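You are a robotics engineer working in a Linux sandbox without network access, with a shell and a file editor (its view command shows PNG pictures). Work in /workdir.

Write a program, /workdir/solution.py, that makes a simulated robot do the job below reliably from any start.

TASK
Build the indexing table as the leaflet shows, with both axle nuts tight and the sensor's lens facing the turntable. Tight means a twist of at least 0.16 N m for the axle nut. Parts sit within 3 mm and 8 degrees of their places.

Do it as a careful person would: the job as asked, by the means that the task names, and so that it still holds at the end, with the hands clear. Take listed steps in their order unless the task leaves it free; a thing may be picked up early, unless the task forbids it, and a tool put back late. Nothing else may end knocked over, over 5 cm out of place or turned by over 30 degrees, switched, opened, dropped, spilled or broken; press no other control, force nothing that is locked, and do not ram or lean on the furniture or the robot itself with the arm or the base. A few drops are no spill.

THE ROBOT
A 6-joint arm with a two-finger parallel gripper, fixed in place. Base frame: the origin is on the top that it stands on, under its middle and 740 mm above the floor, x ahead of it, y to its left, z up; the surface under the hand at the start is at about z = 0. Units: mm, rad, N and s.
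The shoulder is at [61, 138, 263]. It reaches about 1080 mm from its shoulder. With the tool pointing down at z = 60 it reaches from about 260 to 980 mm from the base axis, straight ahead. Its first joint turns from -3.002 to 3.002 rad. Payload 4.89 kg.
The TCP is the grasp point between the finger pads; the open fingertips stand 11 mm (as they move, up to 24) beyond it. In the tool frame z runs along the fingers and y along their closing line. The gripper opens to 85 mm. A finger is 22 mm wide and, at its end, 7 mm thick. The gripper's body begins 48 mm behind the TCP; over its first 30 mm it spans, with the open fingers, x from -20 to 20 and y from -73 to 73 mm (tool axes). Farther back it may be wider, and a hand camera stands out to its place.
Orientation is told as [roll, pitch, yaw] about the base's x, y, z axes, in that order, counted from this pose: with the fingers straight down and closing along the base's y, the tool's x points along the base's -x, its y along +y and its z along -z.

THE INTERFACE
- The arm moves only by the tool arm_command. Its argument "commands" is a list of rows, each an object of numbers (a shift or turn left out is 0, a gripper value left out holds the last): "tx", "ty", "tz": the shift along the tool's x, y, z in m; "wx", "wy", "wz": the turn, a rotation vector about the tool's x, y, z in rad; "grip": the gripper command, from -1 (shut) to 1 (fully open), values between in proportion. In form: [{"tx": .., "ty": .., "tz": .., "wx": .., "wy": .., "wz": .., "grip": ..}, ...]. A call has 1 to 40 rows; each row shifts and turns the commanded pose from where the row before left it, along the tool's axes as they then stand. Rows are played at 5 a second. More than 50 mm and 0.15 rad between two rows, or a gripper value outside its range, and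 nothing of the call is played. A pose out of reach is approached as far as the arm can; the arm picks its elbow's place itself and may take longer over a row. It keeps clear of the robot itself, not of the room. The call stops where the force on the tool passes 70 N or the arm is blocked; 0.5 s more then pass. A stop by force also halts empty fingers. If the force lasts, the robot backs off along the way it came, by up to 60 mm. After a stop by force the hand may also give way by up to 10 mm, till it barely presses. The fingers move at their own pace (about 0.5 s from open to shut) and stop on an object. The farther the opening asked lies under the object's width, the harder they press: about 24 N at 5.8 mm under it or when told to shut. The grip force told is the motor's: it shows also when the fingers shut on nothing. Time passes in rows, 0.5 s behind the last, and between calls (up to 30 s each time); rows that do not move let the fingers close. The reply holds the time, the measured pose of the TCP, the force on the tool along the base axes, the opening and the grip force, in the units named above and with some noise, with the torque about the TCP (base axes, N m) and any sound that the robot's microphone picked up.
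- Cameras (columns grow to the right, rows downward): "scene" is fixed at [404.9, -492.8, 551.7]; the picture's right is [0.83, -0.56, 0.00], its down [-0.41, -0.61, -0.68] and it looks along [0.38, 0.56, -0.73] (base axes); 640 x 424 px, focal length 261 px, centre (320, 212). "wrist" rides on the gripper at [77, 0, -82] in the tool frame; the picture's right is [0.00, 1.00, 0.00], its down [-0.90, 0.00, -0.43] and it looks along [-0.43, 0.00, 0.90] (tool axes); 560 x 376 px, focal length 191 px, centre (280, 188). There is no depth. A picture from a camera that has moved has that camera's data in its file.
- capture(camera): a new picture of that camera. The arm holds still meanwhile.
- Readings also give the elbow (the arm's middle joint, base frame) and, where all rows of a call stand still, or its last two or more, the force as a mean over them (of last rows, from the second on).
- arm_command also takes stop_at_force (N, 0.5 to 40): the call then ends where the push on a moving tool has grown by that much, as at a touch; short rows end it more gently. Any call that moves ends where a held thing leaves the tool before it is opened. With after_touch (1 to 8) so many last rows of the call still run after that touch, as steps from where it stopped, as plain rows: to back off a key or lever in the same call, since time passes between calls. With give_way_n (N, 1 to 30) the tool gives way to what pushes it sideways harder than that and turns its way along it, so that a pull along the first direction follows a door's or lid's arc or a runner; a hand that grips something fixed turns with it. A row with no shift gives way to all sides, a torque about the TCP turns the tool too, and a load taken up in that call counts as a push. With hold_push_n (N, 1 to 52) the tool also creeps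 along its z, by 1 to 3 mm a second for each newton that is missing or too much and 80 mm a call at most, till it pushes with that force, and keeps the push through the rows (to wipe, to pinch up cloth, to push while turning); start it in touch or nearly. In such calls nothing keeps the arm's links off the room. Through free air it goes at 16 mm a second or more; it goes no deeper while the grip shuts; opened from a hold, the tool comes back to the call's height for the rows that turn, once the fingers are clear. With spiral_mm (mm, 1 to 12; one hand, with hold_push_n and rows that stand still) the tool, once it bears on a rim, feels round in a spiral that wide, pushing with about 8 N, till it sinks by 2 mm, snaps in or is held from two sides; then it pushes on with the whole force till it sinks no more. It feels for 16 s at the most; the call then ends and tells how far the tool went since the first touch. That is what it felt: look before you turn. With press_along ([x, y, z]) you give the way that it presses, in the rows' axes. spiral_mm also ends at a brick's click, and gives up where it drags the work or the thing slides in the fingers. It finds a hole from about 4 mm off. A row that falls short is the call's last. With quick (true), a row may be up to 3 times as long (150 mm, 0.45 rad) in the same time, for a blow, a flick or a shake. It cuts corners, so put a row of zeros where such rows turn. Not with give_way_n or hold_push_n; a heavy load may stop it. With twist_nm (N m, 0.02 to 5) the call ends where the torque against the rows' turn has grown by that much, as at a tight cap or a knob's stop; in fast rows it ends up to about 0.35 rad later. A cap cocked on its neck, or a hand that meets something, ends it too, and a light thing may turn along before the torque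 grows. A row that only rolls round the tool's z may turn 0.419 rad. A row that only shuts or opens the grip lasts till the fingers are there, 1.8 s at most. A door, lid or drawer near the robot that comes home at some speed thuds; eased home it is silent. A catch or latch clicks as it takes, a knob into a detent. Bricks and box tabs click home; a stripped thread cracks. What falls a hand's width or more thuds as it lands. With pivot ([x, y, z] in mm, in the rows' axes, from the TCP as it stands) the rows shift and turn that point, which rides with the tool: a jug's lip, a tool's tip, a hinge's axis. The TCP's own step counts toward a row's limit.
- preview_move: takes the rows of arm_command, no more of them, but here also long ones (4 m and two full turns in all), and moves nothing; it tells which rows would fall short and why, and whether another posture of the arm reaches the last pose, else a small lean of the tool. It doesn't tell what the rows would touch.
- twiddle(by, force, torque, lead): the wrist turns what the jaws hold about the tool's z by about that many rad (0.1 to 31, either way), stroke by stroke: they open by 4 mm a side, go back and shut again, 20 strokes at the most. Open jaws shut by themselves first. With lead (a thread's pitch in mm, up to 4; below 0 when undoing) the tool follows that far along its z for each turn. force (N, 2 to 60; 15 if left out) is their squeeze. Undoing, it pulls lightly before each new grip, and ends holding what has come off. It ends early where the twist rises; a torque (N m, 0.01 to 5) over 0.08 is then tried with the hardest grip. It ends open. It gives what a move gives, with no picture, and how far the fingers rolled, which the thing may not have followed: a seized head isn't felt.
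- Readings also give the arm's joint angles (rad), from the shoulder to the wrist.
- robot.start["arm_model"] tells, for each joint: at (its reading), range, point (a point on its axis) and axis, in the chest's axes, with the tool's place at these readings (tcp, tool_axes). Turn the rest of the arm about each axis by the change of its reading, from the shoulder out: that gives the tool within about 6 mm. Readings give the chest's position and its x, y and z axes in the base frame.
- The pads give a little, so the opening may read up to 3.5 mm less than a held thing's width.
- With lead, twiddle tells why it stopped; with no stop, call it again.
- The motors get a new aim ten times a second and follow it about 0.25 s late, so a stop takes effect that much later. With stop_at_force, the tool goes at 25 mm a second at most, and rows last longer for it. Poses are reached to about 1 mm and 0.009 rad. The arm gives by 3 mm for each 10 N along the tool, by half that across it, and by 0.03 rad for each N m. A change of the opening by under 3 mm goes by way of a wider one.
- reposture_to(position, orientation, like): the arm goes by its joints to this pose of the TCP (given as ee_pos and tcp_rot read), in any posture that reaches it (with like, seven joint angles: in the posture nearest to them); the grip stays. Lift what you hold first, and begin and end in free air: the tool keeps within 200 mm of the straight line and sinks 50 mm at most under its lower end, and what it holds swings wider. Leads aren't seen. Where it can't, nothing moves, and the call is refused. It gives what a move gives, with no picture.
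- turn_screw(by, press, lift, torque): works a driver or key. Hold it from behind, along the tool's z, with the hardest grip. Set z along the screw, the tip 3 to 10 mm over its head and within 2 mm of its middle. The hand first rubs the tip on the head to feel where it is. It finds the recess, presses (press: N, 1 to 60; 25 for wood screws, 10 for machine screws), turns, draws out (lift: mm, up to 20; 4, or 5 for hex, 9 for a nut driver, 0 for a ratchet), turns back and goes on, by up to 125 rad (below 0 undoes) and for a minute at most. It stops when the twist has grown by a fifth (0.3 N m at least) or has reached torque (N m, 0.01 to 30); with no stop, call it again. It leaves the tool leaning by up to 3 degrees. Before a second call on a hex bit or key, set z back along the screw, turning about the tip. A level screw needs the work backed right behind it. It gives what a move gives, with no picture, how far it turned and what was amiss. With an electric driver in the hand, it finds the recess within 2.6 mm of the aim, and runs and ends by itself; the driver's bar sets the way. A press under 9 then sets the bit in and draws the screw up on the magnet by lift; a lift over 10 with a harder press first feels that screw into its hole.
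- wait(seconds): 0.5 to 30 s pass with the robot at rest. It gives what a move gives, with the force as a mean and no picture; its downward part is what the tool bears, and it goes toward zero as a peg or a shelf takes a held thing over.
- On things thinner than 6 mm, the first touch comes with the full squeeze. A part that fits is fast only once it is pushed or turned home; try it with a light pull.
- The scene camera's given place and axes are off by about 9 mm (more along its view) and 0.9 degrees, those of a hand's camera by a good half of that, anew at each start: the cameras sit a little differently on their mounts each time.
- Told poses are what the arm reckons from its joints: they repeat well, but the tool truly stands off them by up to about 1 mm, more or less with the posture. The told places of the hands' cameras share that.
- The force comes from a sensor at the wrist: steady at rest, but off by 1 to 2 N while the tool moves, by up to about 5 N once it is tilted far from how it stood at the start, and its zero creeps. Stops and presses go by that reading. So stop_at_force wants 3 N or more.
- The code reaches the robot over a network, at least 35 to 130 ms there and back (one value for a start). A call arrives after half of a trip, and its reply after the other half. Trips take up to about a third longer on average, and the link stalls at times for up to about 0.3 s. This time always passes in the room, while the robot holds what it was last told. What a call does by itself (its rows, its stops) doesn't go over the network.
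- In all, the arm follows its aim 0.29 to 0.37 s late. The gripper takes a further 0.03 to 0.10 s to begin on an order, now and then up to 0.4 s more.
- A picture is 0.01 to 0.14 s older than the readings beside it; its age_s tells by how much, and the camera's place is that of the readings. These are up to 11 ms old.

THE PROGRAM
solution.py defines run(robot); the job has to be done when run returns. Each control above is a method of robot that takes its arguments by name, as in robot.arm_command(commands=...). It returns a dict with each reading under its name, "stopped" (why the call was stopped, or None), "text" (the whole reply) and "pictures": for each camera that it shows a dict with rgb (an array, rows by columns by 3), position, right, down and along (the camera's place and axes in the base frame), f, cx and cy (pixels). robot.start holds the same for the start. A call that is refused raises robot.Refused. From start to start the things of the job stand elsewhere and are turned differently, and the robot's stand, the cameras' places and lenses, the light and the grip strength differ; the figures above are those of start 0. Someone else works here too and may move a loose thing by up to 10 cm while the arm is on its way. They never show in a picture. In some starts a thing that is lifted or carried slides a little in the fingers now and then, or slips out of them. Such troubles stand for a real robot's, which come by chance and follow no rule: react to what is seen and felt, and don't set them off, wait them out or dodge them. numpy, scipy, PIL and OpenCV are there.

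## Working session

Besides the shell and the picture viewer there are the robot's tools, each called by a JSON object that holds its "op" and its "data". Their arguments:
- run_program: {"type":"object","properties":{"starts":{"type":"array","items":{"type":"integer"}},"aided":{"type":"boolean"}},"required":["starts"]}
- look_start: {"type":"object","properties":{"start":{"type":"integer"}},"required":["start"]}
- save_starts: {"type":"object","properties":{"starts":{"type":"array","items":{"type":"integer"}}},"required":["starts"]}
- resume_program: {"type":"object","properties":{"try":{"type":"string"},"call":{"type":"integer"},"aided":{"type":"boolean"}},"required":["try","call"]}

Start 0 reads:
time_s: 0.0
ee_pos: [543.6, 129.1, 272.8]
tcp_rot: [0.0, 0.0, -0.002]
contact_force: [0.0, 0.0, 0.0]
moment: [0.0, 0.0, 0.0]
grip_width: 85.2
grasp_force: 0.0
joint angles: [-0.009, 0.072, 0.0, 1.955, 2.025, 1.571, -0.007]
elbow: [90.0, 7.0, 686.9]
chest position: [0.2, -0.0, 263.0]
chest axes: [[1.0, -0.0004, 0.0], [0.0004, 1.0, 0.0], [0.0, 0.0, 1.0]]
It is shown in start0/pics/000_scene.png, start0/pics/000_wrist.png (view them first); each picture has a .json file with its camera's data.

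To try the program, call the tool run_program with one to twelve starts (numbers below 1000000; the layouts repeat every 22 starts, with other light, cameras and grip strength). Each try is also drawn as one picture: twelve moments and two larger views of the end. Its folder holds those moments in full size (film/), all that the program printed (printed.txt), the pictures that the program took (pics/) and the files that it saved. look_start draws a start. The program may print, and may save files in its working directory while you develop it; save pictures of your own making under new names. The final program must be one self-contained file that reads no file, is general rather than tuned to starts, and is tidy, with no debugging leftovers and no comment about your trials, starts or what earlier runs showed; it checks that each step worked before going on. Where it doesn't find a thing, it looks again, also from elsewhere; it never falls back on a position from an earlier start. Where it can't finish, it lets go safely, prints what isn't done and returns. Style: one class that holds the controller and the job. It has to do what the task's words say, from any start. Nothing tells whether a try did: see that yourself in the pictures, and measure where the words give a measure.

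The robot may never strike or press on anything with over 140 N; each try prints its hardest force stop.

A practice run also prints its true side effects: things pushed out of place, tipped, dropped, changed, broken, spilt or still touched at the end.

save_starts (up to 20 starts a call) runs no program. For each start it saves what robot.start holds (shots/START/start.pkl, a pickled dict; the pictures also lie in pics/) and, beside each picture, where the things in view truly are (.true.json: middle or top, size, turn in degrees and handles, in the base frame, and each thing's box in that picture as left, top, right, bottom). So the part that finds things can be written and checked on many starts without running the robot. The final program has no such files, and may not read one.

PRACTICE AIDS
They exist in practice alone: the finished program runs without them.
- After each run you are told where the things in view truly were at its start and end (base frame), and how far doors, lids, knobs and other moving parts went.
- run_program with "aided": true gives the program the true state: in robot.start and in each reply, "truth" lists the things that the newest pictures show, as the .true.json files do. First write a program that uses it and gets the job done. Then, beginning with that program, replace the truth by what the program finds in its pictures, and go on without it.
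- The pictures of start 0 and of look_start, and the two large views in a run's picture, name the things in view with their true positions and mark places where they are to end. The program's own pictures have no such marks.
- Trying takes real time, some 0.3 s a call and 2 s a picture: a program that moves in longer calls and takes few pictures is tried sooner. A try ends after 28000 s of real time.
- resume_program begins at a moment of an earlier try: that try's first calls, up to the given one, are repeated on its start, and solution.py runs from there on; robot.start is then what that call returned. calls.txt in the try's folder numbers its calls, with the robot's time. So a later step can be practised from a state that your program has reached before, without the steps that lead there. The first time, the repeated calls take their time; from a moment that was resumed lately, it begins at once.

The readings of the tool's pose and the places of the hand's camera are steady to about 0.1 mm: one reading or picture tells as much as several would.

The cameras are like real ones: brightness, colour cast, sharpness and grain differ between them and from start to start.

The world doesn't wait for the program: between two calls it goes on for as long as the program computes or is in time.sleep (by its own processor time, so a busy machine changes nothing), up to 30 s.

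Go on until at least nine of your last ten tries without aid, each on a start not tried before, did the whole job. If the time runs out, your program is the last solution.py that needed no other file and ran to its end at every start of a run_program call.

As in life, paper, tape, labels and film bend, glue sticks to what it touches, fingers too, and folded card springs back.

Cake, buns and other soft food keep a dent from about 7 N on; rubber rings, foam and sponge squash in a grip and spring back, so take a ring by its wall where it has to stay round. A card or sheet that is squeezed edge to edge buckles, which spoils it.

```bash
cd /workdir; ls -laR . | head -50; cat start0/pics/*.json; nproc; free -g
```

```text
.:
total 16
drwxr-xr-x  4 agent agent 4096 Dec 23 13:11 .
drwxr-xr-x 22 root  root  4096 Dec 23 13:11 ..
drwxr-xr-x  2 agent agent 4096 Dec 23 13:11 pics
drwxr-xr-x  3 agent agent 4096 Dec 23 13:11 start0

./pics:
total 8
drwxr-xr-x 2 agent agent 4096 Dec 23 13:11 .
drwxr-xr-x 4 agent agent 4096 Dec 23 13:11 ..

./start0:
total 12
drwxr-xr-x 3 agent agent 4096 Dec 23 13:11 .
drwxr-xr-x 4 agent agent 4096 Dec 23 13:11 ..
drwxr-xr-x 2 agent agent 4096 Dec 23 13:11 pics

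./start0/pics:
total 708
drwxr-xr-x 2 agent agent   4096 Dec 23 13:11 .
drwxr-xr-x 3 agent agent   4096 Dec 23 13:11 ..
-rw-r--r-- 1 agent agent    193 Jan  1  1970 000_scene.json
-rw-r--r-- 1 agent agent 413086 Jan  1  1970 000_scene.png
-rw-r--r-- 1 agent agent    193 Jan  1  1970 000_wrist.json
-rw-r--r-- 1 agent agent 292472 Jan  1  1970 000_wrist.png
{"position": [404.9, -492.8, 551.7], "right": [0.829, -0.5592, 0.0], "down": [-0.4106, -0.6086, -0.679], "along": [0.3797, 0.5629, -0.7342], "f": 260.7, "cx": 320.0, "cy": 212.0, "age_s": 0.06}{"position": [466.7, 129.1, 353.3], "right": [0.0016, 1.0, -0.0011], "down": [0.9029, -0.001, 0.4299], "along": [0.4299, -0.0017, -0.9029], "f": 191.4, "cx": 280.0, "cy": 188.0, "age_s": 0.042}2
               total        used        free      shared  buff/cache   available
Mem:               3           0           3           0           0           3
Swap:              0           0           0
```

View /workdir/start0/pics/000_scene.png

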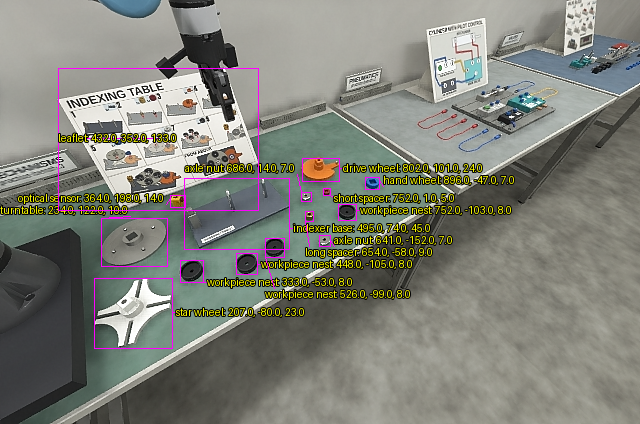

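View /workdir/start0/pics/000_wrist.png

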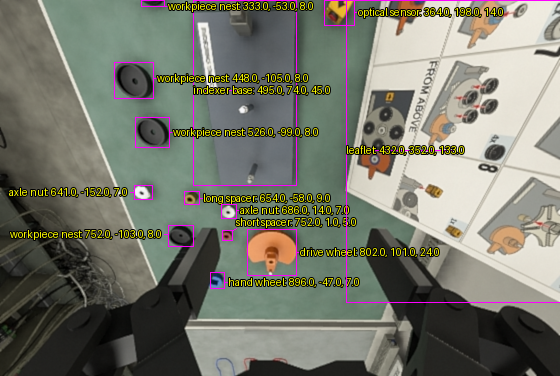

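{"op": "save_starts", "data": {"starts": [0,1,2,3,4,5,6,7,8,9,10,11,12,13,14,15,16,17,18,19]}}

```text
shots/0: start.pkl, pics/000_scene.true.json, pics/000_wrist.true.json
shots/1: start.pkl, pics/000_scene.true.json, pics/000_wrist.true.json
shots/2: start.pkl, pics/000_scene.true.json, pics/000_wrist.true.json
shots/3: start.pkl, pics/000_scene.true.json, pics/000_wrist.true.json
shots/4: start.pkl, pics/000_scene.true.json, pics/000_wrist.true.json
shots/5: start.pkl, pics/000_scene.true.json, pics/000_wrist.true.json
shots/6: start.pkl, pics/000_scene.true.json, pics/000_wrist.true.json
shots/7: start.pkl, pics/000_scene.true.json, pics/000_wrist.true.json
shots/8: start.pkl, pics/000_scene.true.json, pics/000_wrist.true.json
shots/9: start.pkl, pics/000_scene.true.json, pics/000_wrist.true.json
shots/10: start.pkl, pics/000_scene.true.json, pics/000_wrist.true.json
shots/11: start.pkl, pics/000_scene.true.json, pics/000_wrist.true.json
shots/12: start.pkl, pics/000_scene.true.json, pics/000_wrist.true.json
shots/13: start.pkl, pics/000_scene.true.json, pics/000_wrist.true.json
shots/14: start.pkl, pics/000_scene.true.json, pics/000_wrist.true.json
shots/15: start.pkl, pics/000_scene.true.json, pics/000_wrist.true.json
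shots/16: start.pkl, pics/000_scene.true.json, pics/000_wrist.true.json
shots/17: start.pkl, pics/000_scene.true.json, pics/000_wrist.true.json
shots/18: start.pkl, pics/000_scene.true.json, pics/000_wrist.true.json
shots/19: start.pkl, pics/000_scene.true.json, pics/000_wrist.true.json
```

```bash
cd /workdir; ls -R shots | head -30; ls pics | head; cat shots/0/*.json | head -300; python3 -V; pip list 2>/dev/null; which gcc g++ cc
```

```text
shots:
0
1
10
11
12
13
14
15
16
17
18
19
2
3
4
5
6
7
8
9

shots/0:
pics
start.pkl

shots/0/pics:
000_scene.json
000_scene.png
000_scene.true.json
Python 3.13.15cat: 'shots/0/*.json': No such file or directory
which: no gcc in (/usr/local/sbin:/usr/local/bin:/usr/sbin:/usr/bin:/sbin:/bin)
which: no g++ in (/usr/local/sbin:/usr/local/bin:/usr/sbin:/usr/bin:/sbin:/bin)
which: no cc in (/usr/local/sbin:/usr/local/bin:/usr/sbin:/usr/bin:/sbin:/bin)
```

```bash
cd /workdir; cat shots/0/pics/000_scene.true.json; echo; python3 -c "
import pickle,numpy,scipy,cv2,PIL
print(numpy.__version__,scipy.__version__,cv2.__version__,PIL.__version__)
d=pickle.load(open('shots/0/start.pkl','rb'))
for k,v in d.items():
    if k=='pictures':
        for c,p in v.items(): print(c,{a:(b if a!='rgb' else b.shape) for a,b in p.items()})
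    else: print(k,repr(v))
"; python3 -c "import matplotlib"
```

```text
{"time_s": 0.0, "things": [{"name": "indexer base", "centre": [495.0, 74.0, 45.0], "size": [260.0, 140.0, 89.0], "yaw": 1.0, "tilt": 0, "foot_top_z": [0.0, 89.0], "box": [184, 178, 289, 249]}, {"name": "short spacer", "centre": [752.0, 1.0, 5.0], "size": [22.0, 22.0, 10.0], "yaw": 55.0, "tilt": 0, "foot_top_z": [0.0, 10.0], "box": [323, 188, 330, 195]}, {"name": "long spacer", "centre": [654.0, -58.0, 9.0], "size": [22.0, 22.0, 17.0], "yaw": 27.0, "tilt": 0, "foot_top_z": [0.0, 17.0], "box": [305, 211, 313, 221]}, {"name": "drive wheel", "centre": [802.0, 101.0, 24.0], "size": [135.0, 112.0, 47.0], "yaw": -4.0, "tilt": 0, "foot_top_z": [0.0, 47.0], "box": [302, 158, 339, 181]}, {"name": "star wheel", "centre": [207.0, -80.0, 23.0], "size": [120.0, 120.0, 46.0], "yaw": 26.0, "tilt": 0, "foot_top_z": [0.0, 46.0], "box": [94, 278, 172, 348]}, {"name": "turntable", "centre": [234.0, 122.0, 10.0], "size": [150.0, 150.0, 20.0], "yaw": 17.0, "tilt": 0, "foot_top_z": [0.0, 20.0], "box": [101, 218, 167, 266]}, {"name": "hand wheel", "centre": [896.0, -47.0, 7.0], "size": [42.0, 42.0, 14.0], "yaw": 68.0, "tilt": 0, "foot_top_z": [0.0, 14.0], "box": [365, 177, 379, 189]}, {"name": "workpiece nest", "centre": [448.0, -105.0, 8.0], "size": [48.0, 48.0, 16.0], "yaw": -10.0, "tilt": 0, "foot_top_z": [0.0, 16.0], "box": [236, 253, 257, 274]}, {"name": "workpiece nest", "centre": [333.0, -53.0, 8.0], "size": [48.0, 48.0, 16.0], "yaw": -176.0, "tilt": 0, "foot_top_z": [0.0, 16.0], "box": [180, 260, 203, 282]}, {"name": "workpiece nest", "centre": [752.0, -103.0, 8.0], "size": [48.0, 48.0, 16.0], "yaw": -170.0, "tilt": 0, "foot_top_z": [0.0, 16.0], "box": [338, 204, 356, 220]}, {"name": "workpiece nest", "centre": [526.0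, -99.0, 8.0], "size": [48.0, 48.0, 16.0], "yaw": -159.0, "tilt": 0, "foot_top_z": [0.0, 16.0], "box": [265, 238, 284, 257]}, {"name": "optical sensor", "centre": [364.0, 198.0, 14.0], "size": [28.0, 24.0, 28.0], "yaw": -31.0, "tilt": 0, "foot_top_z": [0.0, 28.0], "box": [170, 195, 185, 207]}, {"name": "axle nut", "centre": [641.0, -152.0, 7.0], "size": [29.0, 29.0, 14.0], "yaw": 38.0, "tilt": 0, "foot_top_z": [0.0, 14.0], "box": [319, 235, 330, 246]}, {"name": "axle nut", "centre": [686.0, 14.0, 7.0], "size": [29.0, 29.0, 14.0], "yaw": -105.0, "tilt": 0, "foot_top_z": [0.0, 14.0], "box": [301, 192, 311, 201]}, {"name": "leaflet", "centre": [432.0, 352.0, 133.0], "size": [420.0, 193.0, 265.0], "yaw": -1.0, "tilt": 0, "foot_top_z": [0.0, 265.0], "box": [58, 68, 258, 210]}]}
2.3.5 1.16.1 4.12.0 12.3.0
stopped None
text 'time_s: 0.0\nee_pos: [543.6, 129.1, 272.8]\ntcp_rot: [0.0, 0.0, -0.002]\ncontact_force: [0.0, 0.0, 0.0]\nmoment: [0.0, 0.0, 0.0]\ngrip_width: 85.2\ngrasp_force: 0.0\njoint angles: [-0.009, 0.072, 0.0, 1.955, 2.025, 1.571, -0.007]\nelbow: [90.0, 7.0, 686.9]\nchest position: [0.2, -0.0, 263.0]\nchest axes: [[1.0, -0.0004, 0.0], [0.0004, 1.0, 0.0], [0.0, 0.0, 1.0]]'
time_s 0.0
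ee_pos [543.6, 129.1, 272.8]
tcp_rot [0.0, 0.0, -0.002]
contact_force [0.0, 0.0, 0.0]
moment [0.0, 0.0, 0.0]
grip_width 85.2
grasp_force 0.0
joint angles [-0.009, 0.072, 0.0, 1.955, 2.025, 1.571, -0.007]
elbow [90.0, 7.0, 686.9]
chest position [0.2, -0.0, 263.0]
chest axes [[1.0, -0.0004, 0.0], [0.0004, 1.0, 0.0], [0.0, 0.0, 1.0]]
scene {'position': array([ 404.9, -492.8,  551.7]), 'right': array([ 0.829 , -0.5592,  0.    ]), 'down': array([-0.4106, -0.6086, -0.679 ]), 'along': array([ 0.3797,  0.5629, -0.7342]), 'f': 260.7, 'cx': 320.0, 'cy': 212.0, 'age_s': 0.06, 'rgb': (424, 640, 3)}
wrist {'position': array([466.7, 129.1, 353.3]), 'right': array([ 0.0016,  1.    , -0.0011]), 'down': array([ 0.9029, -0.001 ,  0.4299]), 'along': array([ 0.4299, -0.0017, -0.9029]), 'f': 191.4, 'cx': 280.0, 'cy': 188.0, 'age_s': 0.042, 'rgb': (376, 560, 3)}
arm_model {'at': [-0.00925, 0.07086, 0.0, 1.95459, 2.02528, 1.57149, -0.00698], 'range': [[-2.96706, 2.96706], [-1.65806, 1.95477], [0.0, 0.0], [0.03491, 2.86234], [-1.15192, 4.76475], [-2.96706, 2.96706], [-3.05433, 3.05433]], 'point': [[60.0, 0.0, 0.0], [61.3, 138.0, 0.0], [61.3, 138.0, 0.0], [90.1, 6.7, 424.0], [442.3, 3.5, 251.8], [443.5, 130.5, 251.8], [543.4, 129.5, 151.8]], 'axis': [[0.0, 0.0, 1.0], [0.0092, 1.0, 0.0], [0.0, 0.0, 0.0], [0.0092, 1.0, 0.0], [-0.0092, -1.0, 0.0], [-1.0, 0.0092, 0.0002], [-0.0002, -0.0007, -1.0]], 'slides': [False, False, False, False, False, False, False], 'tcp': [543.4, 129.4, 9.8], 'tool_axes': [[-1.0, 0.0021, 0.0002], [0.0021, 1.0, -0.0007], [-0.0002, -0.0007, -1.0]]}Traceback (most recent call last):
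  File "<string>", line 1, in <module>
    import matplotlib
ModuleNotFoundError: No module named 'matplotlib'
```

```bash
cd /workdir; mkdir -p tmp; python3 -c "
from PIL import Image
im=Image.open('shots/0/pics/000_scene.png'); im.crop((40,60,400,360)).resize((1440,1200),Image.LANCZOS).save('tmp/a.png')
W=Image.new('RGB',(640*3,424*3))
for i in range(9): W.paste(Image.open(f'shots/{i+1}/pics/000_scene.png'),(640*(i%3),424*(i//3)))
W.save('tmp/b.png')
"
```

```text
(no output)
```

View /workdir/tmp/a.png

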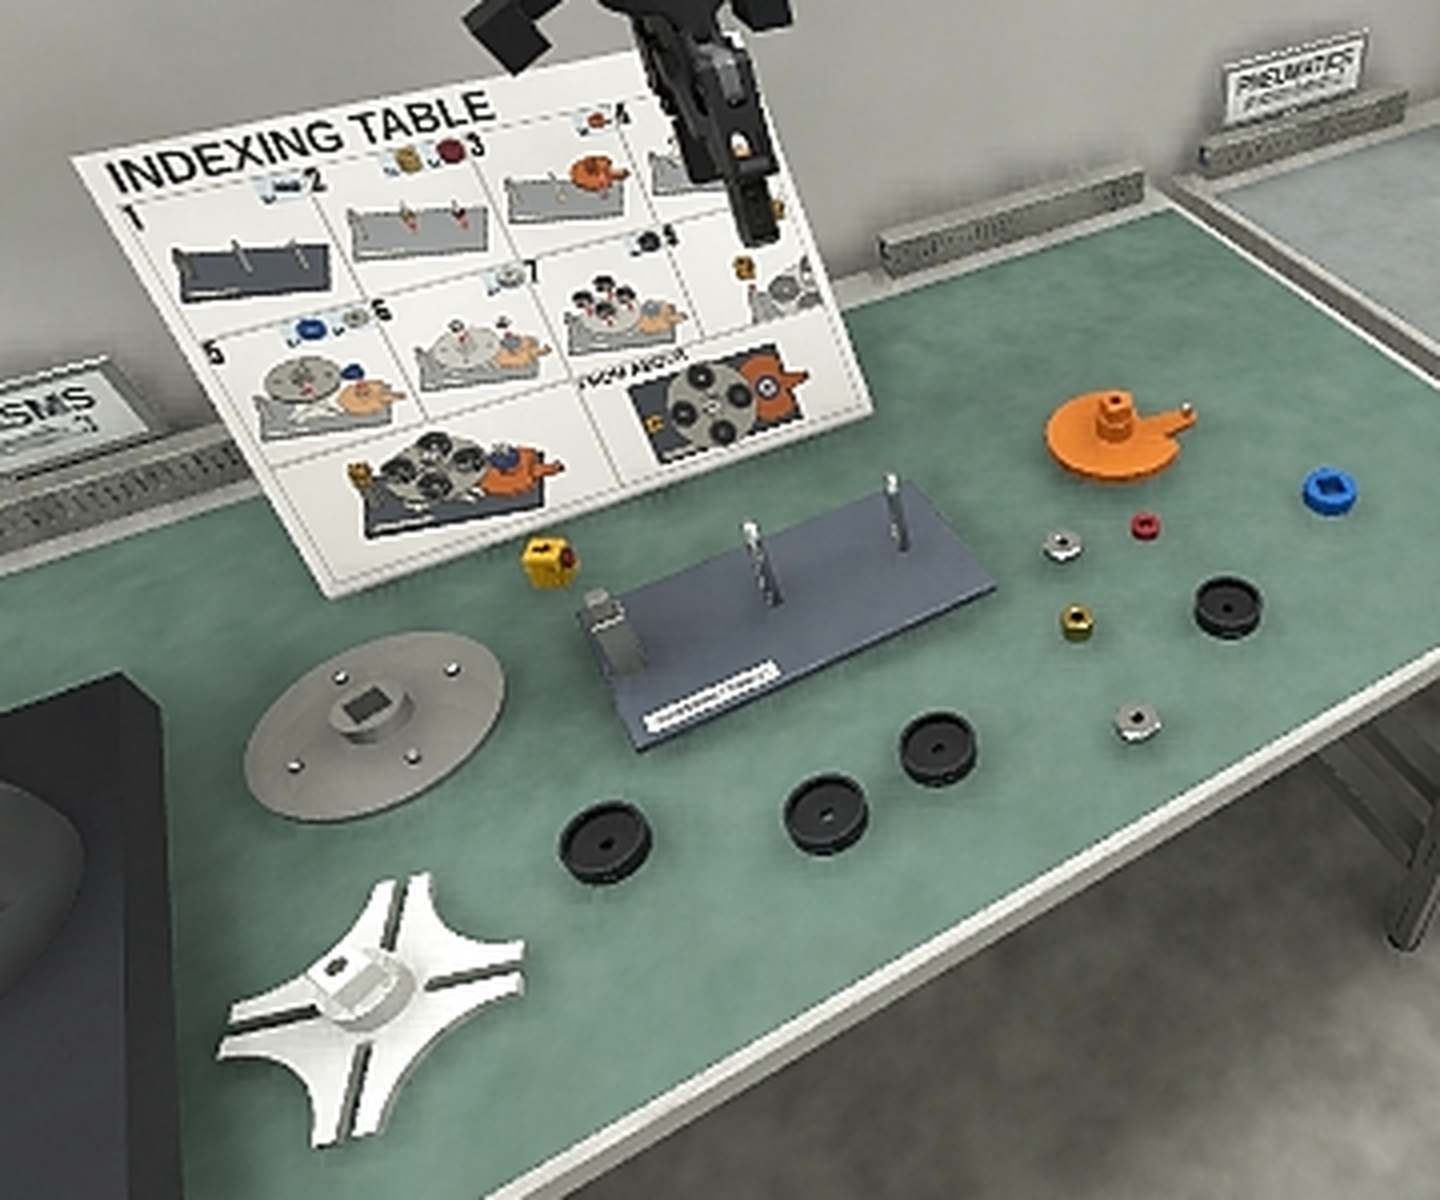

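View /workdir/tmp/b.png

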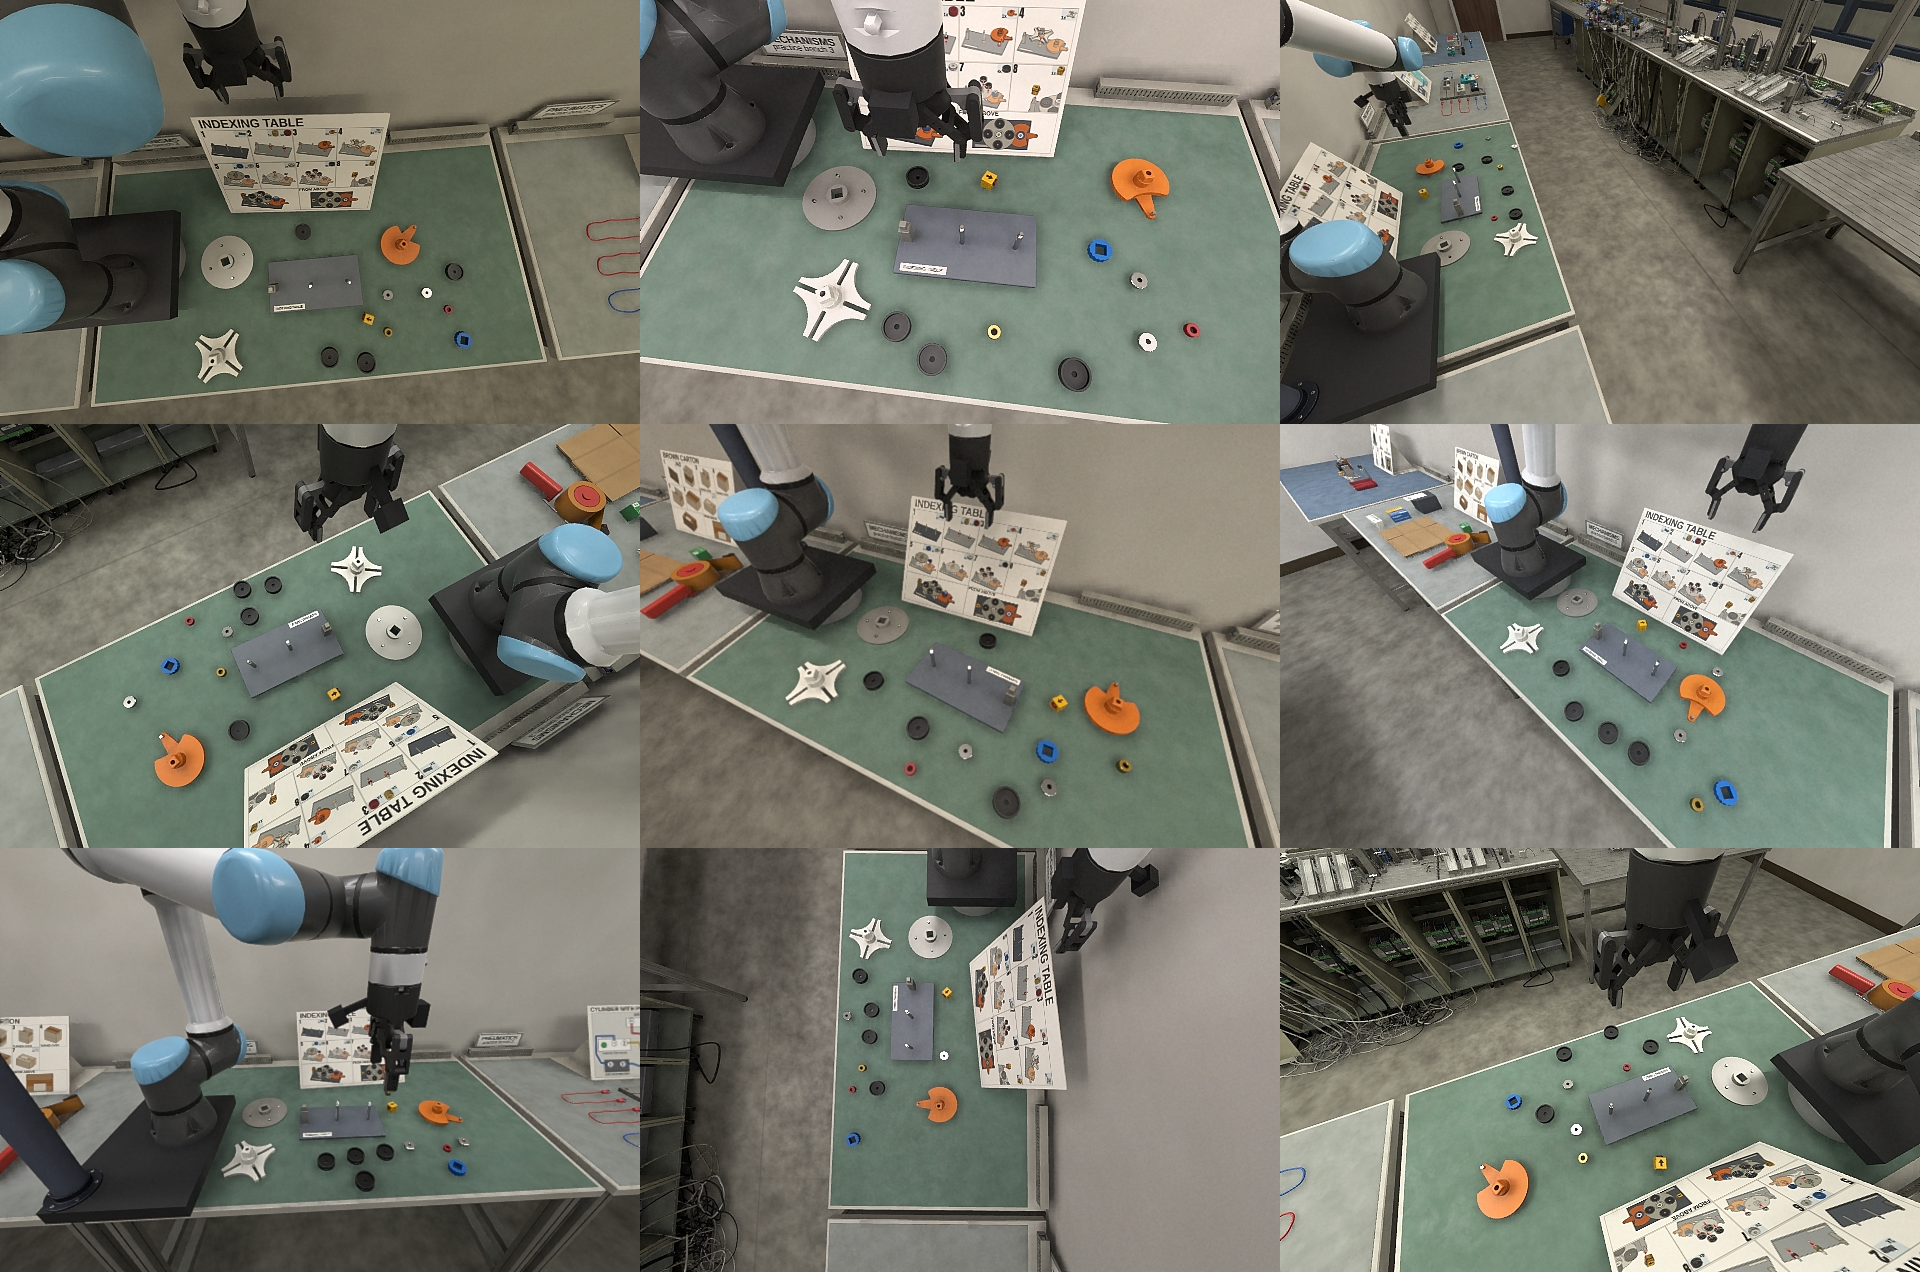

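{"op": "save_starts", "data": {"starts": [20,21,22,23,24,25,26,27]}}

```text
shots/20: start.pkl, pics/000_scene.true.json, pics/000_wrist.true.json
shots/21: start.pkl, pics/000_scene.true.json, pics/000_wrist.true.json
shots/22: start.pkl, pics/000_scene.true.json, pics/000_wrist.true.json
shots/23: start.pkl, pics/000_scene.true.json, pics/000_wrist.true.json
shots/24: start.pkl, pics/000_scene.true.json, pics/000_wrist.true.json
shots/25: start.pkl, pics/000_scene.true.json, pics/000_wrist.true.json
shots/26: start.pkl, pics/000_scene.true.json, pics/000_wrist.true.json
shots/27: start.pkl, pics/000_scene.true.json, pics/000_wrist.true.json
```

```bash
cd /workdir; cat > tmp/tab.py <<'E'
import pickle,json,numpy as np
for s in range(28):
    d=pickle.load(open(f'shots/{s}/start.pkl','rb'))
    T={}
    for c in ('scene','wrist'):
        for t in json.load(open(f'shots/{s}/pics/000_{c}.true.json'))['things']:
            T[(t['name'],tuple(t['centre']))]=t
    w=d['pictures']['wrist'];sc=d['pictures']['scene']
    print(s,'ee',d['ee_pos'],d['tcp_rot'],'chest',d['chest position'],'wf',w['f'],w['rgb'].shape,np.round(w['position']-d['ee_pos']),np.round(w['along'],2),'sf',sc['f'],sc['position'],len(T))
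    print('    ',' '.join(f"{k[0].split()[0][:5]}({t['centre'][0]:.0f},{t['centre'][1]:.0f},z{t['foot_top_z'][0]:.0f},{t['yaw']:.0f})" for k,t in T.items() if k[0].split()[0] in('indexer','leaflet','star','turntable','drive')), 'R', [int(f([np.hypot(*k[1][:2]) for k in T])) for f in (min,max)], hash(tuple(sorted((k[0],tuple(t['size'])) for k,t in T.items())))%1000)
E
python3 tmp/tab.py
```

```text
0 ee [543.6, 129.1, 272.8] [0.0, 0.0, -0.002] chest [0.2, -0.0, 263.0] wf 191.4 (376, 560, 3) [-77.   0.  80.] [ 0.43 -0.   -0.9 ] sf 260.7 [ 404.9 -492.8  551.7] 15
     index(495,74,z0,1) drive(802,101,z0,-4) star(207,-80,z0,26) turnt(234,122,z0,17) leafl(432,352,z0,-1) R [221, 897] 327
1 ee [-245.4, 405.7, 352.6] [0.0, 0.0, 0.0] chest [-0.1, -0.1, 262.9] wf 191.4 (376, 560, 3) [-76.  -0.  79.] [ 0.43 -0.   -0.9 ] sf 241.7 [ 47.3 500.2 708.5] 15
     index(105,480,z0,90) drive(11,744,z0,132) star(268,208,z0,96) turnt(23,233,z0,108) leafl(-203,461,z0,86) R [234, 914] 327
2 ee [181.7, 418.3, 264.3] [0.0, 0.0, 0.0] chest [-0.1, -0.1, 262.8] wf 191.4 (376, 560, 3) [-77.   1.  81.] [ 0.43 -0.   -0.9 ] sf 308.4 [394.5 499.5 549.5] 15
     index(205,480,z0,90) drive(49,822,z0,14) star(331,251,z0,121) turnt(129,208,z0,109) leafl(-100,433,z0,92) R [244, 925] 327
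3 ee [105.3, 570.0, 273.3] [0.0, 0.0, 0.0] chest [-0.1, 0.1, 263.1] wf 191.4 (376, 560, 3) [-77.   1.  80.] [ 0.43 -0.   -0.9 ] sf 284.6 [ 403.3 -491.3  712.3] 15
     index(192,489,z0,91) drive(73,755,z0,96) star(359,189,z0,108) turnt(141,235,z0,106) leafl(-108,383,z0,93) R [274, 976] 327
4 ee [270.4, 336.9, 357.6] [0.0, 0.002, 0.0] chest [0.0, 0.1, 262.9] wf 191.4 (376, 560, 3) [-77.  -0.  81.] [ 0.43 -0.   -0.9 ] sf 276.1 [ 52.9 498.4 708.7] 14
     index(218,498,z0,87) drive(119,835,z0,16) star(335,219,z0,101) turnt(129,226,z0,111) R [260, 937] 256
5 ee [-126.4, 436.9, 288.4] [-0.002, 0.002, 0.0] chest [-0.1, -0.1, 262.9] wf 191.4 (376, 560, 3) [-77.   0.  81.] [ 0.43 -0.   -0.9 ] sf 249.0 [392.5 646.7 551.2] 15
     index(104,528,z0,-96) drive(30,856,z0,172) star(245,193,z0,117) turnt(19,231,z0,102) leafl(-196,432,z0,92) R [231, 896] 327
6 ee [-134.3, 553.4, 348.1] [0.0, 0.002, 0.0] chest [0.1, -0.1, 263.0] wf 191.4 (376, 560, 3) [-77.  -0.  80.] [ 0.43 -0.   -0.9 ] sf 215.9 [393.9 644.8 551.1] 15
     index(89,480,z0,90) drive(66,699,z0,6) star(242,183,z0,129) turnt(8,198,z0,92) leafl(-202,481,z0,91) R [198, 852] 327
7 ee [517.4, -137.2, 337.4] [0.0, 0.0, 0.0] chest [0.1, -0.0, 263.1] wf 191.4 (376, 560, 3) [-77.  -0.  80.] [ 0.43 -0.   -0.9 ] sf 243.2 [ 400.4 -488.8  554.4] 14
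     index(480,95,z0,0) drive(815,110,z0,-30) star(218,-37,z0,-11) turnt(230,160,z0,25) R [221, 825] 256
8 ee [-147.2, 358.9, 306.1] [0.0, 0.0, -0.002] chest [0.0, 0.2, 263.1] wf 191.4 (376, 560, 3) [-77.  -0.  80.] [ 0.43 -0.   -0.9 ] sf 214.5 [ 50.1 649.2 708.3] 15
     index(205,480,z0,90) drive(122,752,z0,1) star(354,198,z0,119) turnt(151,189,z0,97) leafl(-99,478,z0,96) R [241, 949] 327
9 ee [247.5, 497.3, 353.8] [0.0, 0.0, 0.0] chest [-0.0, 0.0, 263.1] wf 191.4 (376, 560, 3) [-77.   0.  80.] [ 0.43 -0.   -0.9 ] sf 214.5 [ 55.9 647.6 550. ] 15
     index(191,477,z0,89) drive(137,863,z0,33) star(334,233,z0,127) turnt(145,191,z0,98) leafl(-101,467,z0,89) R [239, 873] 327
10 ee [550.4, -85.5, 333.6] [0.0, 0.0, 0.0] chest [-0.0, 0.0, 263.2] wf 191.4 (376, 560, 3) [-77.   0.  80.] [ 0.43  0.   -0.9 ] sf 255.9 [ 225.6 -493.3  551.7] 15
     index(503,-136,z0,-4) drive(839,-34,z0,53) star(241,-219,z0,4) turnt(248,-23,z0,14) leafl(405,208,z0,2) R [249, 866] 327
11 ee [-81.8, 443.8, 348.7] [0.0, 0.0, 0.0] chest [-0.0, -0.1, 263.0] wf 191.4 (376, 560, 3) [-76.  -0.  80.] [ 0.43 -0.   -0.9 ] sf 245.9 [ 53.3 645.8 708.9] 15
     index(172,485,z0,91) drive(204,757,z0,-177) star(365,253,z0,101) turnt(120,214,z0,98) leafl(-103,504,z0,95) R [245, 906] 327
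12 ee [311.2, 304.5, 330.4] [0.0, 0.0, -0.002] chest [0.1, -0.0, 263.1] wf 191.4 (376, 560, 3) [-77.  -0.  81.] [ 0.43 -0.   -0.9 ] sf 288.9 [ 399.1 -489.9  553.2] 15
     index(480,95,z0,0) drive(773,126,z0,11) star(229,-24,z0,7) turnt(232,158,z0,10) leafl(479,394,z0,1) R [230, 783] 327
13 ee [431.6, -43.7, 314.5] [-0.002, -0.001, 0.0] chest [-0.2, 0.0, 263.0] wf 191.4 (376, 560, 3) [-77.   0.  80.] [ 0.43 -0.   -0.9 ] sf 313.4 [ 402.1 -490.   553.5] 14
     index(480,45,z0,0) drive(814,109,z0,26) star(205,-87,z0,17) turnt(219,108,z0,21) R [222, 897] 256
14 ee [435.2, 240.2, 299.6] [0.0, 0.0, 0.0] chest [0.1, -0.1, 263.0] wf 191.4 (376, 560, 3) [-77.   0.  80.] [ 0.43  0.   -0.9 ] sf 257.9 [ 401.1 -490.3  552.8] 15
     index(480,-5,z0,0) drive(784,66,z0,76) star(246,-101,z0,31) turnt(220,85,z0,8) leafl(513,297,z0,2) R [235, 912] 327
15 ee [-127.2, 366.3, 334.7] [0.0, 0.0, 0.0] chest [0.0, -0.1, 263.2] wf 191.4 (376, 560, 3) [-77.  -0.  80.] [ 0.43 -0.   -0.9 ] sf 238.4 [216.8 498.2 708.8] 15
     index(200,482,z0,88) drive(88,737,z0,-81) star(325,227,z0,93) turnt(134,208,z0,108) leafl(-111,549,z0,88) R [247, 938] 327
16 ee [299.7, 475.2, 310.3] [0.0, 0.0, 0.0] chest [0.0, -0.0, 262.9] wf 191.4 (376, 560, 3) [-77.  -0.  81.] [ 0.43  0.   -0.9 ] sf 295.0 [ 52.6 647.1 708.9] 14
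     index(200,509,z0,90) drive(131,751,z0,-119) star(341,253,z0,91) turnt(123,205,z0,96) R [239, 951] 256
17 ee [-217.8, 605.2, 309.8] [0.0, 0.0, 0.002] chest [0.0, -0.1, 262.9] wf 191.4 (376, 560, 3) [-77.  -0.  80.] [ 0.43 -0.   -0.9 ] sf 252.8 [391.6 498.9 551.5] 15
     index(91,490,z0,90) drive(40,778,z0,-72) star(260,192,z0,84) turnt(40,220,z0,114) leafl(-186,480,z0,86) R [223, 878] 327
18 ee [399.3, 168.5, 330.4] [0.0, 0.0, 0.0] chest [-0.0, 0.2, 263.2] wf 191.4 (376, 560, 3) [-77.  -0.  80.] [ 0.43 -0.   -0.9 ] sf 266.5 [ 405.6 -643.1  711.9] 15
     index(520,82,z0,5) drive(832,98,z0,-14) star(250,-68,z0,10) turnt(233,162,z0,23) leafl(509,389,z0,4) R [259, 837] 327
19 ee [443.1, 258.8, 341.8] [0.0, 0.0, 0.0] chest [0.2, -0.1, 262.9] wf 191.4 (376, 560, 3) [-77.   0.  80.] [ 0.43  0.   -0.9 ] sf 273.9 [ 55.9 647.8 709.9] 14
     index(110,488,z0,-86) drive(166,741,z0,128) star(311,176,z0,95) turnt(148,184,z0,94) R [236, 940] 256
20 ee [586.8, 30.4, 298.1] [0.0, 0.0, 0.0] chest [0.0, 0.0, 263.0] wf 191.4 (376, 560, 3) [-77.   0.  80.] [ 0.43  0.   -0.9 ] sf 274.1 [ 222.6 -491.9  711.5] 15
     index(479,19,z0,0) drive(767,142,z0,-92) star(200,-114,z0,22) turnt(199,98,z0,6) leafl(531,343,z0,2) R [221, 858] 327
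21 ee [531.4, 253.6, 277.6] [0.0, -0.001, 0.0] chest [0.1, -0.1, 263.0] wf 191.4 (376, 560, 3) [-77.  -0.  80.] [ 0.43  0.   -0.9 ] sf 250.1 [ 398.7 -638.2  556.3] 15
     index(488,65,z0,1) drive(867,220,z0,-162) star(225,-45,z0,24) turnt(212,164,z0,28) leafl(456,399,z0,1) R [229, 894] 327
22 ee [527.6, -315.4, 274.3] [0.005, 0.0, -0.004] chest [0.2, 0.1, 263.2] wf 191.4 (376, 560, 3) [-77.   0.  80.] [ 0.43  0.   -0.9 ] sf 306.1 [  54.1 -641.6  552.4] 14
     index(495,74,z0,1) drive(802,101,z0,-4) star(207,-80,z0,26) turnt(234,122,z0,17) R [221, 897] 256
23 ee [-225.1, 439.5, 279.5] [0.0, -0.002, 0.0] chest [-0.1, -0.1, 263.1] wf 191.4 (376, 560, 3) [-77.   1.  80.] [ 0.43 -0.   -0.9 ] sf 229.4 [392.4 500.9 550.7] 15
     index(105,480,z0,90) drive(11,744,z0,132) star(268,208,z0,96) turnt(23,233,z0,108) leafl(-203,461,z0,86) R [234, 914] 327
24 ee [292.2, 372.4, 336.3] [0.0, 0.0, 0.0] chest [-0.1, 0.0, 262.9] wf 191.4 (376, 560, 3) [-77.   0.  81.] [ 0.43 -0.   -0.9 ] sf 234.2 [394.6 647.5 549.7] 14
     index(205,480,z0,90) drive(49,822,z0,14) star(331,251,z0,121) turnt(129,208,z0,109) R [244, 925] 256
25 ee [75.6, 526.9, 296.6] [0.0, 0.004, 0.0] chest [0.1, -0.2, 263.2] wf 191.4 (376, 560, 3) [-77.  -0.  81.] [ 0.43  0.   -0.9 ] sf 249.2 [397.5 501.  708.6] 15
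     index(192,489,z0,91) drive(73,755,z0,96) star(359,189,z0,108) turnt(141,235,z0,106) leafl(-108,383,z0,93) R [274, 976] 327
26 ee [-129.4, 365.6, 335.3] [0.0, 0.0, 0.0] chest [0.0, -0.1, 263.0] wf 191.4 (376, 560, 3) [-78.  -0.  80.] [ 0.43 -0.   -0.9 ] sf 263.7 [ 50.9 499.3 708.3] 15
     index(218,498,z0,87) drive(119,835,z0,16) star(335,219,z0,101) turnt(129,226,z0,111) leafl(-80,503,z0,90) R [260, 937] 327
27 ee [123.3, 519.2, 367.8] [0.0, 0.0, 0.002] chest [-0.2, 0.0, 262.9] wf 191.4 (376, 560, 3) [-77.  -0.  80.] [ 0.43  0.   -0.9 ] sf 235.2 [392.5 646.8 551.1] 15
     index(104,528,z0,-96) drive(30,856,z0,172) star(245,193,z0,117) turnt(19,231,z0,102) leafl(-196,432,z0,92) R [231, 896] 327
```

```bash
cd /workdir; mkdir -p dev; cat > dev/lib0.py <<'E'
import numpy as np, cv2, pickle, time
from scipy.spatial.transform import Rotation as Rot
R0=np.diag([-1.,1,-1])
def rz(a): return Rot.from_euler('z',a).as_matrix()
def down(yaw): return rz(yaw)@R0
class Arm:
    def __init__(s,robot):
        s.r=robot; s.take(robot.start); s.log=[]; s.truth={}
    def take(s,d):
        s.d=d
        if 'ee_pos' in d:
            s.p=np.array(d['ee_pos'],float); s.R=Rot.from_euler('xyz',d['tcp_rot']).as_matrix()@R0
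        return d
    def rows(s,p,R,p0=None,R0_=None,step=45,turn=0.14,grip=None):
        p0=s.p if p0 is None else p0; Ra=s.R if R0_ is None else R0_
        p=np.array(p,float); w=Rot.from_matrix(Ra.T@R).as_rotvec()
        n=max(1,int(np.ceil(max(np.linalg.norm(p-p0)/step,np.linalg.norm(w)/turn))))
        out=[]
        for i in range(n):
            Ri=Ra@Rot.from_rotvec(w*i/n).as_matrix(); t=Ri.T@(p-p0)/n/1000
            r=dict(zip(('tx','ty','tz','wx','wy','wz'),map(float,(*t,*(w/n)))))
            if grip is not None: r['grip']=grip
            out.append(r)
        return out
    def go(s,p,R=None,step=45,turn=0.14,grip=None,**kw):
        R=s.R if R is None else R
        rows=s.rows(p,R,step=step,turn=turn,grip=grip)
        for i in range(0,len(rows),40):
            d=s.take(s.r.arm_command(commands=rows[i:i+40],**kw))
            if d['stopped']: break
        print('go',np.round(p,1),'err',np.round(s.p-p,2),np.round(Rot.from_matrix(s.R@R.T).as_rotvec(),4),'t',d['time_s'],'F',d['contact_force'],d['stopped'])
        return d
    def snap(s,name,cam='wrist'):
        d=s.r.capture(camera=cam); s.take(d)
        pic=dict(d['pictures'][cam]); pic.update(name=name,p=s.p.copy(),R=s.R.copy(),truth=d.get('truth'),q=d.get('joint angles'),w=d.get('grip_width'))
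        s.log.append(pic); return pic
    def save(s): pickle.dump(s.log,open('log.pkl','wb'))
E
cat dev/lib0.py > solution.py; cat >> solution.py <<'E'
def run(robot):
    a=Arm(robot)
    d=a.go([500,50,330],down(0))
    print(d['text']); print(d.keys(), d['pictures'].keys())
    a.snap('x'); print(a.d['text']); print(a.d.keys())
    def view(u,v,dist,tilt):
        P=np.array([432+u,256+v*0.45-u*0.0175,v*0.89])
        R=Rot.from_euler('x',np.radians(tilt)).as_matrix()@down(-np.pi/2)
        al=R@np.array([-0.2,0,0.98])
        cam=P-al*dist
        return cam-R@np.array([77,0,-82.]),R
    p,R=view(0,200,260,65)
    print(robot.preview_move(commands=a.rows(p,R))['text'])
    a.go(p,R); a.snap('all')
    for v,us in ((225,(-150,-50,50,150)),(135,(150,50,-50,-150))):
        for u in us:
            p,R=view(u,v,125,65)
            a.go(p,R); a.snap(f'l{u}_{v}')
    p,R=view(-100,100,220,55); a.go(p,R)
    for u in (-100,100):
        p,R=view(u,60,140,45); a.go(p,R); a.snap('low')
    a.go([500,50,330],down(0))
    a.save()
E
python3 - <<'E'
import sys; sys.path.insert(0,'/workdir/dev')
from lib0 import *
def view(u,v,dist,tilt):
        P=np.array([432+u,256+v*0.45,v*0.89])
        R=Rot.from_euler('x',np.radians(tilt)).as_matrix()@down(-np.pi/2)
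        al=R@np.array([-0.2,0,0.98])
        cam=P-al*dist
        p=cam-R@np.array([77,0,-82.])
        tip=p+R[:,2]*24
        print(cam.round(),p.round(),R[:,2].round(2),'tip clearance',(tip-[0,256,0])@np.array([0,-.89,.45]))
view(0,200,260,65);view(0,225,125,65);view(0,135,125,65);view(0,60,140,45)
E
```

```text
[432. 137. 333.] [432. 179. 228.] [ 0.    0.91 -0.42] tip clearance 147.5299653785631
[432. 257. 275.] [432. 299. 170.] [ 0.    0.91 -0.42] tip clearance 14.798241382759825
[432. 216. 195.] [432. 258.  90.] [ 0.    0.91 -0.42] tip clearance 14.798241382759844
[432. 206. 170.] [432. 209.  58.] [ 0.    0.71 -0.71] tip clearance 44.80794251022915
```

```bash
cd /workdir; sed -i 's/view(u,v,125,65)/view(u,v,135,65)/' solution.py
```

```text
(no output)
```

{"op": "run_program", "data": {"starts": [0], "aided": true}}

```text
start 0: the program ran to its end; ended at 24 s after 27 calls; force stops 0; side effects: none; picture: runs/003_start0/film.png
truly, at the start (base frame, mm): indexer base middle [495.0, 74.0, 45.0], turned 1.0 degrees; short spacer middle [752.0, 1.0, 5.0], turned 55.0 degrees; long spacer middle [654.0, -58.0, 9.0], turned 27.0 degrees; drive wheel middle [802.0, 101.0, 24.0], turned -4.0 degrees; star wheel middle [207.0, -80.0, 23.0], turned 26.0 degrees; turntable middle [234.0, 122.0, 10.0], turned 17.0 degrees; hand wheel middle [896.0, -47.0, 7.0], turned 68.0 degrees; workpiece nest middle [448.0, -105.0, 8.0], turned -10.0 degrees; workpiece nest middle [333.0, -53.0, 8.0], turned -176.0 degrees; workpiece nest middle [752.0, -103.0, 8.0], turned -170.0 degrees; workpiece nest middle [526.0, -99.0, 8.0], turned -159.0 degrees; optical sensor middle [364.0, 198.0, 14.0], turned -31.0 degrees; axle nut middle [641.0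, -152.0, 7.0], turned 38.0 degrees; axle nut middle [686.0, 14.0, 7.0], turned -105.0 degrees; leaflet middle [432.0, 352.0, 133.0], turned -1.0 degrees
truly, at the end (base frame, mm): indexer base middle [495.0, 74.0, 45.0], turned 1.0 degrees; short spacer middle [752.0, 1.0, 5.0], turned 55.0 degrees; long spacer middle [654.0, -58.0, 9.0], turned 27.0 degrees; drive wheel middle [802.0, 101.0, 24.0], turned -4.0 degrees; star wheel middle [207.0, -80.0, 23.0], turned 26.0 degrees; turntable middle [234.0, 122.0, 10.0], turned 17.0 degrees; hand wheel middle [896.0, -47.0, 7.0], turned 68.0 degrees; workpiece nest middle [448.0, -105.0, 8.0], turned -10.0 degrees; workpiece nest middle [333.0, -53.0, 8.0], turned -176.0 degrees; workpiece nest middle [752.0, -103.0, 8.0], turned -170.0 degrees; workpiece nest middle [526.0, -99.0, 8.0], turned -159.0 degrees; optical sensor middle [364.0, 198.0, 14.0], turned -31.0 degrees; axle nut middle [641.0, -152.0, 7.0], turned 38.0 degrees; axle nut middle [686.0, 14.0, 7.0], turned -105.0 degrees; leaflet middle [432.0, 352.0, 133.0], turned -1.0 degrees
go [500  50 330] err [-1.1  0.1 -0.2] [ 0.001 -0.002 -0.002] t 1.3 F [-0.1, 0.7, 0.0] None
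time_s: 1.3
ee_pos: [498.9, 50.1, 329.8]
tcp_rot: [0.001, -0.002, -0.002]
contact_force: [-0.1, 0.7, 0.0]
moment: [-0.09, -0.03, -0.03]
grip_width: 85.2
grasp_force: 0.0
joint angles: [-0.195, -0.129, 0.0, 1.993, 1.864, 1.569, -0.194]
elbow: [7.0, 18.0, 684.0]
joints allow a turn about the tool's z of: [3.142, -2.793]
chest position: [0.2, -0.0, 263.0]
chest axes: [[1.0, 0.0, 0.0], [0.0, 1.0, 0.0], [0.0, 0.0, 1.0]]
dict_keys(['stopped', 'text', 'time_s', 'ee_pos', 'tcp_rot', 'contact_force', 'moment', 'grip_width', 'grasp_force', 'joint angles', 'elbow', "joints allow a turn about the tool's z of", 'chest position', 'chest axes', 'truth', 'pictures']) dict_keys([])
taken
dict_keys(['stopped', 'text', 'taken', 'truth', 'pictures'])
every row is in reach
go [432.  178.8 228.4] err [ 0.5  -0.12  0.43] [ 0.0055  0.0029 -0.0029] t 5.0 F [-1.2, -1.8, -1.0] None
go [282.  293.2 176.2] err [ 17.2  -13.56   5.21] [-0.0065  0.0009 -0.0004] t 6.8 F [-0.9, -2.2, -1.0] None
go [382.  291.4 176.2] err [-0.3   0.39 -0.09] [-0.0035 -0.      0.0068] t 8.0 F [-1.3, -2.0, -1.2] None
go [482.  289.7 176.2] err [ 0.3  -0.86 -0.39] [ 0.0086  0.0041 -0.0001] t 9.5 F [-1.8, -1.9, -0.8] None
go [582.  287.9 176.2] err [0.4  0.19 1.21] [-0.0035  0.     -0.0002] t 11.0 F [-2.1, -2.1, -0.8] None
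go [582.  247.4  96.1] err [-0.2  -0.81 -0.29] [ 0.0015 -0.0013 -0.0009] t 12.4 F [-1.3, -1.9, -1.0] None
go [482.  249.2  96.1] err [0.3  0.14 0.41] [-0.0015 -0.0047 -0.0062] t 13.9 F [-0.6, -1.9, -0.9] None
go [382.  250.9  96.1] err [-0.2  -0.01  0.01] [ 0.0036  0.0038 -0.001 ] t 15.3 F [-0.9, -2.0, -1.4] None
go [282.  252.7  96.1] err [40.3  -1.26  0.11] [-0.0014 -0.0051  0.0009] t 16.5 F [-1.3, -1.8, -1.4] None
go [332.  174.4 138.6] err [-0.2   0.72 -0.1 ] [-0.0019  0.0057  0.003 ] t 18.0 F [-1.3, -1.7, -1.1] None
go [332.  211.1  57.8] err [  0.9  -14.37  30.42] [0.0686 0.0034 0.0035] t 19.1 F [-1.4, -1.9, -1.0] None
go [532.  207.6  57.8] err [-0.5   0.63 -0.18] [-0.0004  0.0014  0.0002] t 21.0 F [-1.1, -1.3, -0.9] None
go [500  50 330] err [-1.3 -0.4  0.5] [-0.002 -0.004 -0.   ] t 24.4 F [-0.2, 0.4, -0.3] None
```

```bash
cd /workdir; ls -R runs/003_start0 | head -70; cat runs/003_start0/calls.txt | head; cat > dev/mont.py <<'E'
import sys,pickle,numpy as np,cv2
L=pickle.load(open(sys.argv[1],'rb')); idx=eval(sys.argv[2]); cols=int(sys.argv[3]); k=float(sys.argv[4])
crop=eval(sys.argv[5]) if len(sys.argv)>5 else None
ims=[]
for i in idx:
    im=L[i]['rgb']
    if crop: im=im[crop[1]:crop[3],crop[0]:crop[2]]
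    im=cv2.resize(np.ascontiguousarray(im),None,fx=k,fy=k,interpolation=cv2.INTER_CUBIC)
    cv2.putText(im,f"{i} {L[i].get('name','')}",(4,16),0,0.55,(255,0,255),1); ims.append(im)
while len(ims)%cols: ims.append(ims[0]*0)
cv2.imwrite('/workdir/tmp/m.png',np.vstack([np.hstack(ims[i:i+cols]) for i in range(0,len(ims),cols)])[:,:,::-1])
E
python3 dev/mont.py runs/003_start0/log.pkl "[2,3,4,5]" 2 2.6 "(100,20,460,280)"; cp tmp/m.png tmp/a.png;python3 dev/mont.py runs/003_start0/log.pkl "[9,8,7,6]" 2 2.6 "(100,20,460,280)"; cp tmp/m.png tmp/b.png; python3 dev/mont.py runs/003_start0/log.pkl "[10,11]" 1 3.5 "(60,60,500,280)"
```

```text
runs/003_start0:
calls.txt
film
film.png
log.pkl
pics
printed.txt
solution.py

runs/003_start0/film:
00_0s.png
01_0s.png
02_5s.png
03_5s.png
04_11s.png
05_11s.png
06_16s.png
07_16s.png
08_24s.png
09_24s.png
10_24s.png
11_24s.png

runs/003_start0/pics:
000_scene.json
000_scene.png
000_wrist.json
000_wrist.png
002_wrist.json
002_wrist.png
005_wrist.json
005_wrist.png
008_wrist.json
008_wrist.png
010_wrist.json
010_wrist.png
012_wrist.json
012_wrist.png
015_wrist.json
015_wrist.png
017_wrist.json
017_wrist.png
019_wrist.json
019_wrist.png
021_wrist.json
021_wrist.png
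024_wrist.json
024_wrist.png
027_wrist.json
027_wrist.png
029_wrist.json
029_wrist.png
1 1.3 s arm_command
2 1.4 s capture
3 1.5 s preview_move
4 5.0 s arm_command
5 5.1 s capture
6 6.8 s arm_command
7 6.9 s capture
8 8.0 s arm_command
9 8.2 s capture
10 9.5 s arm_command
```

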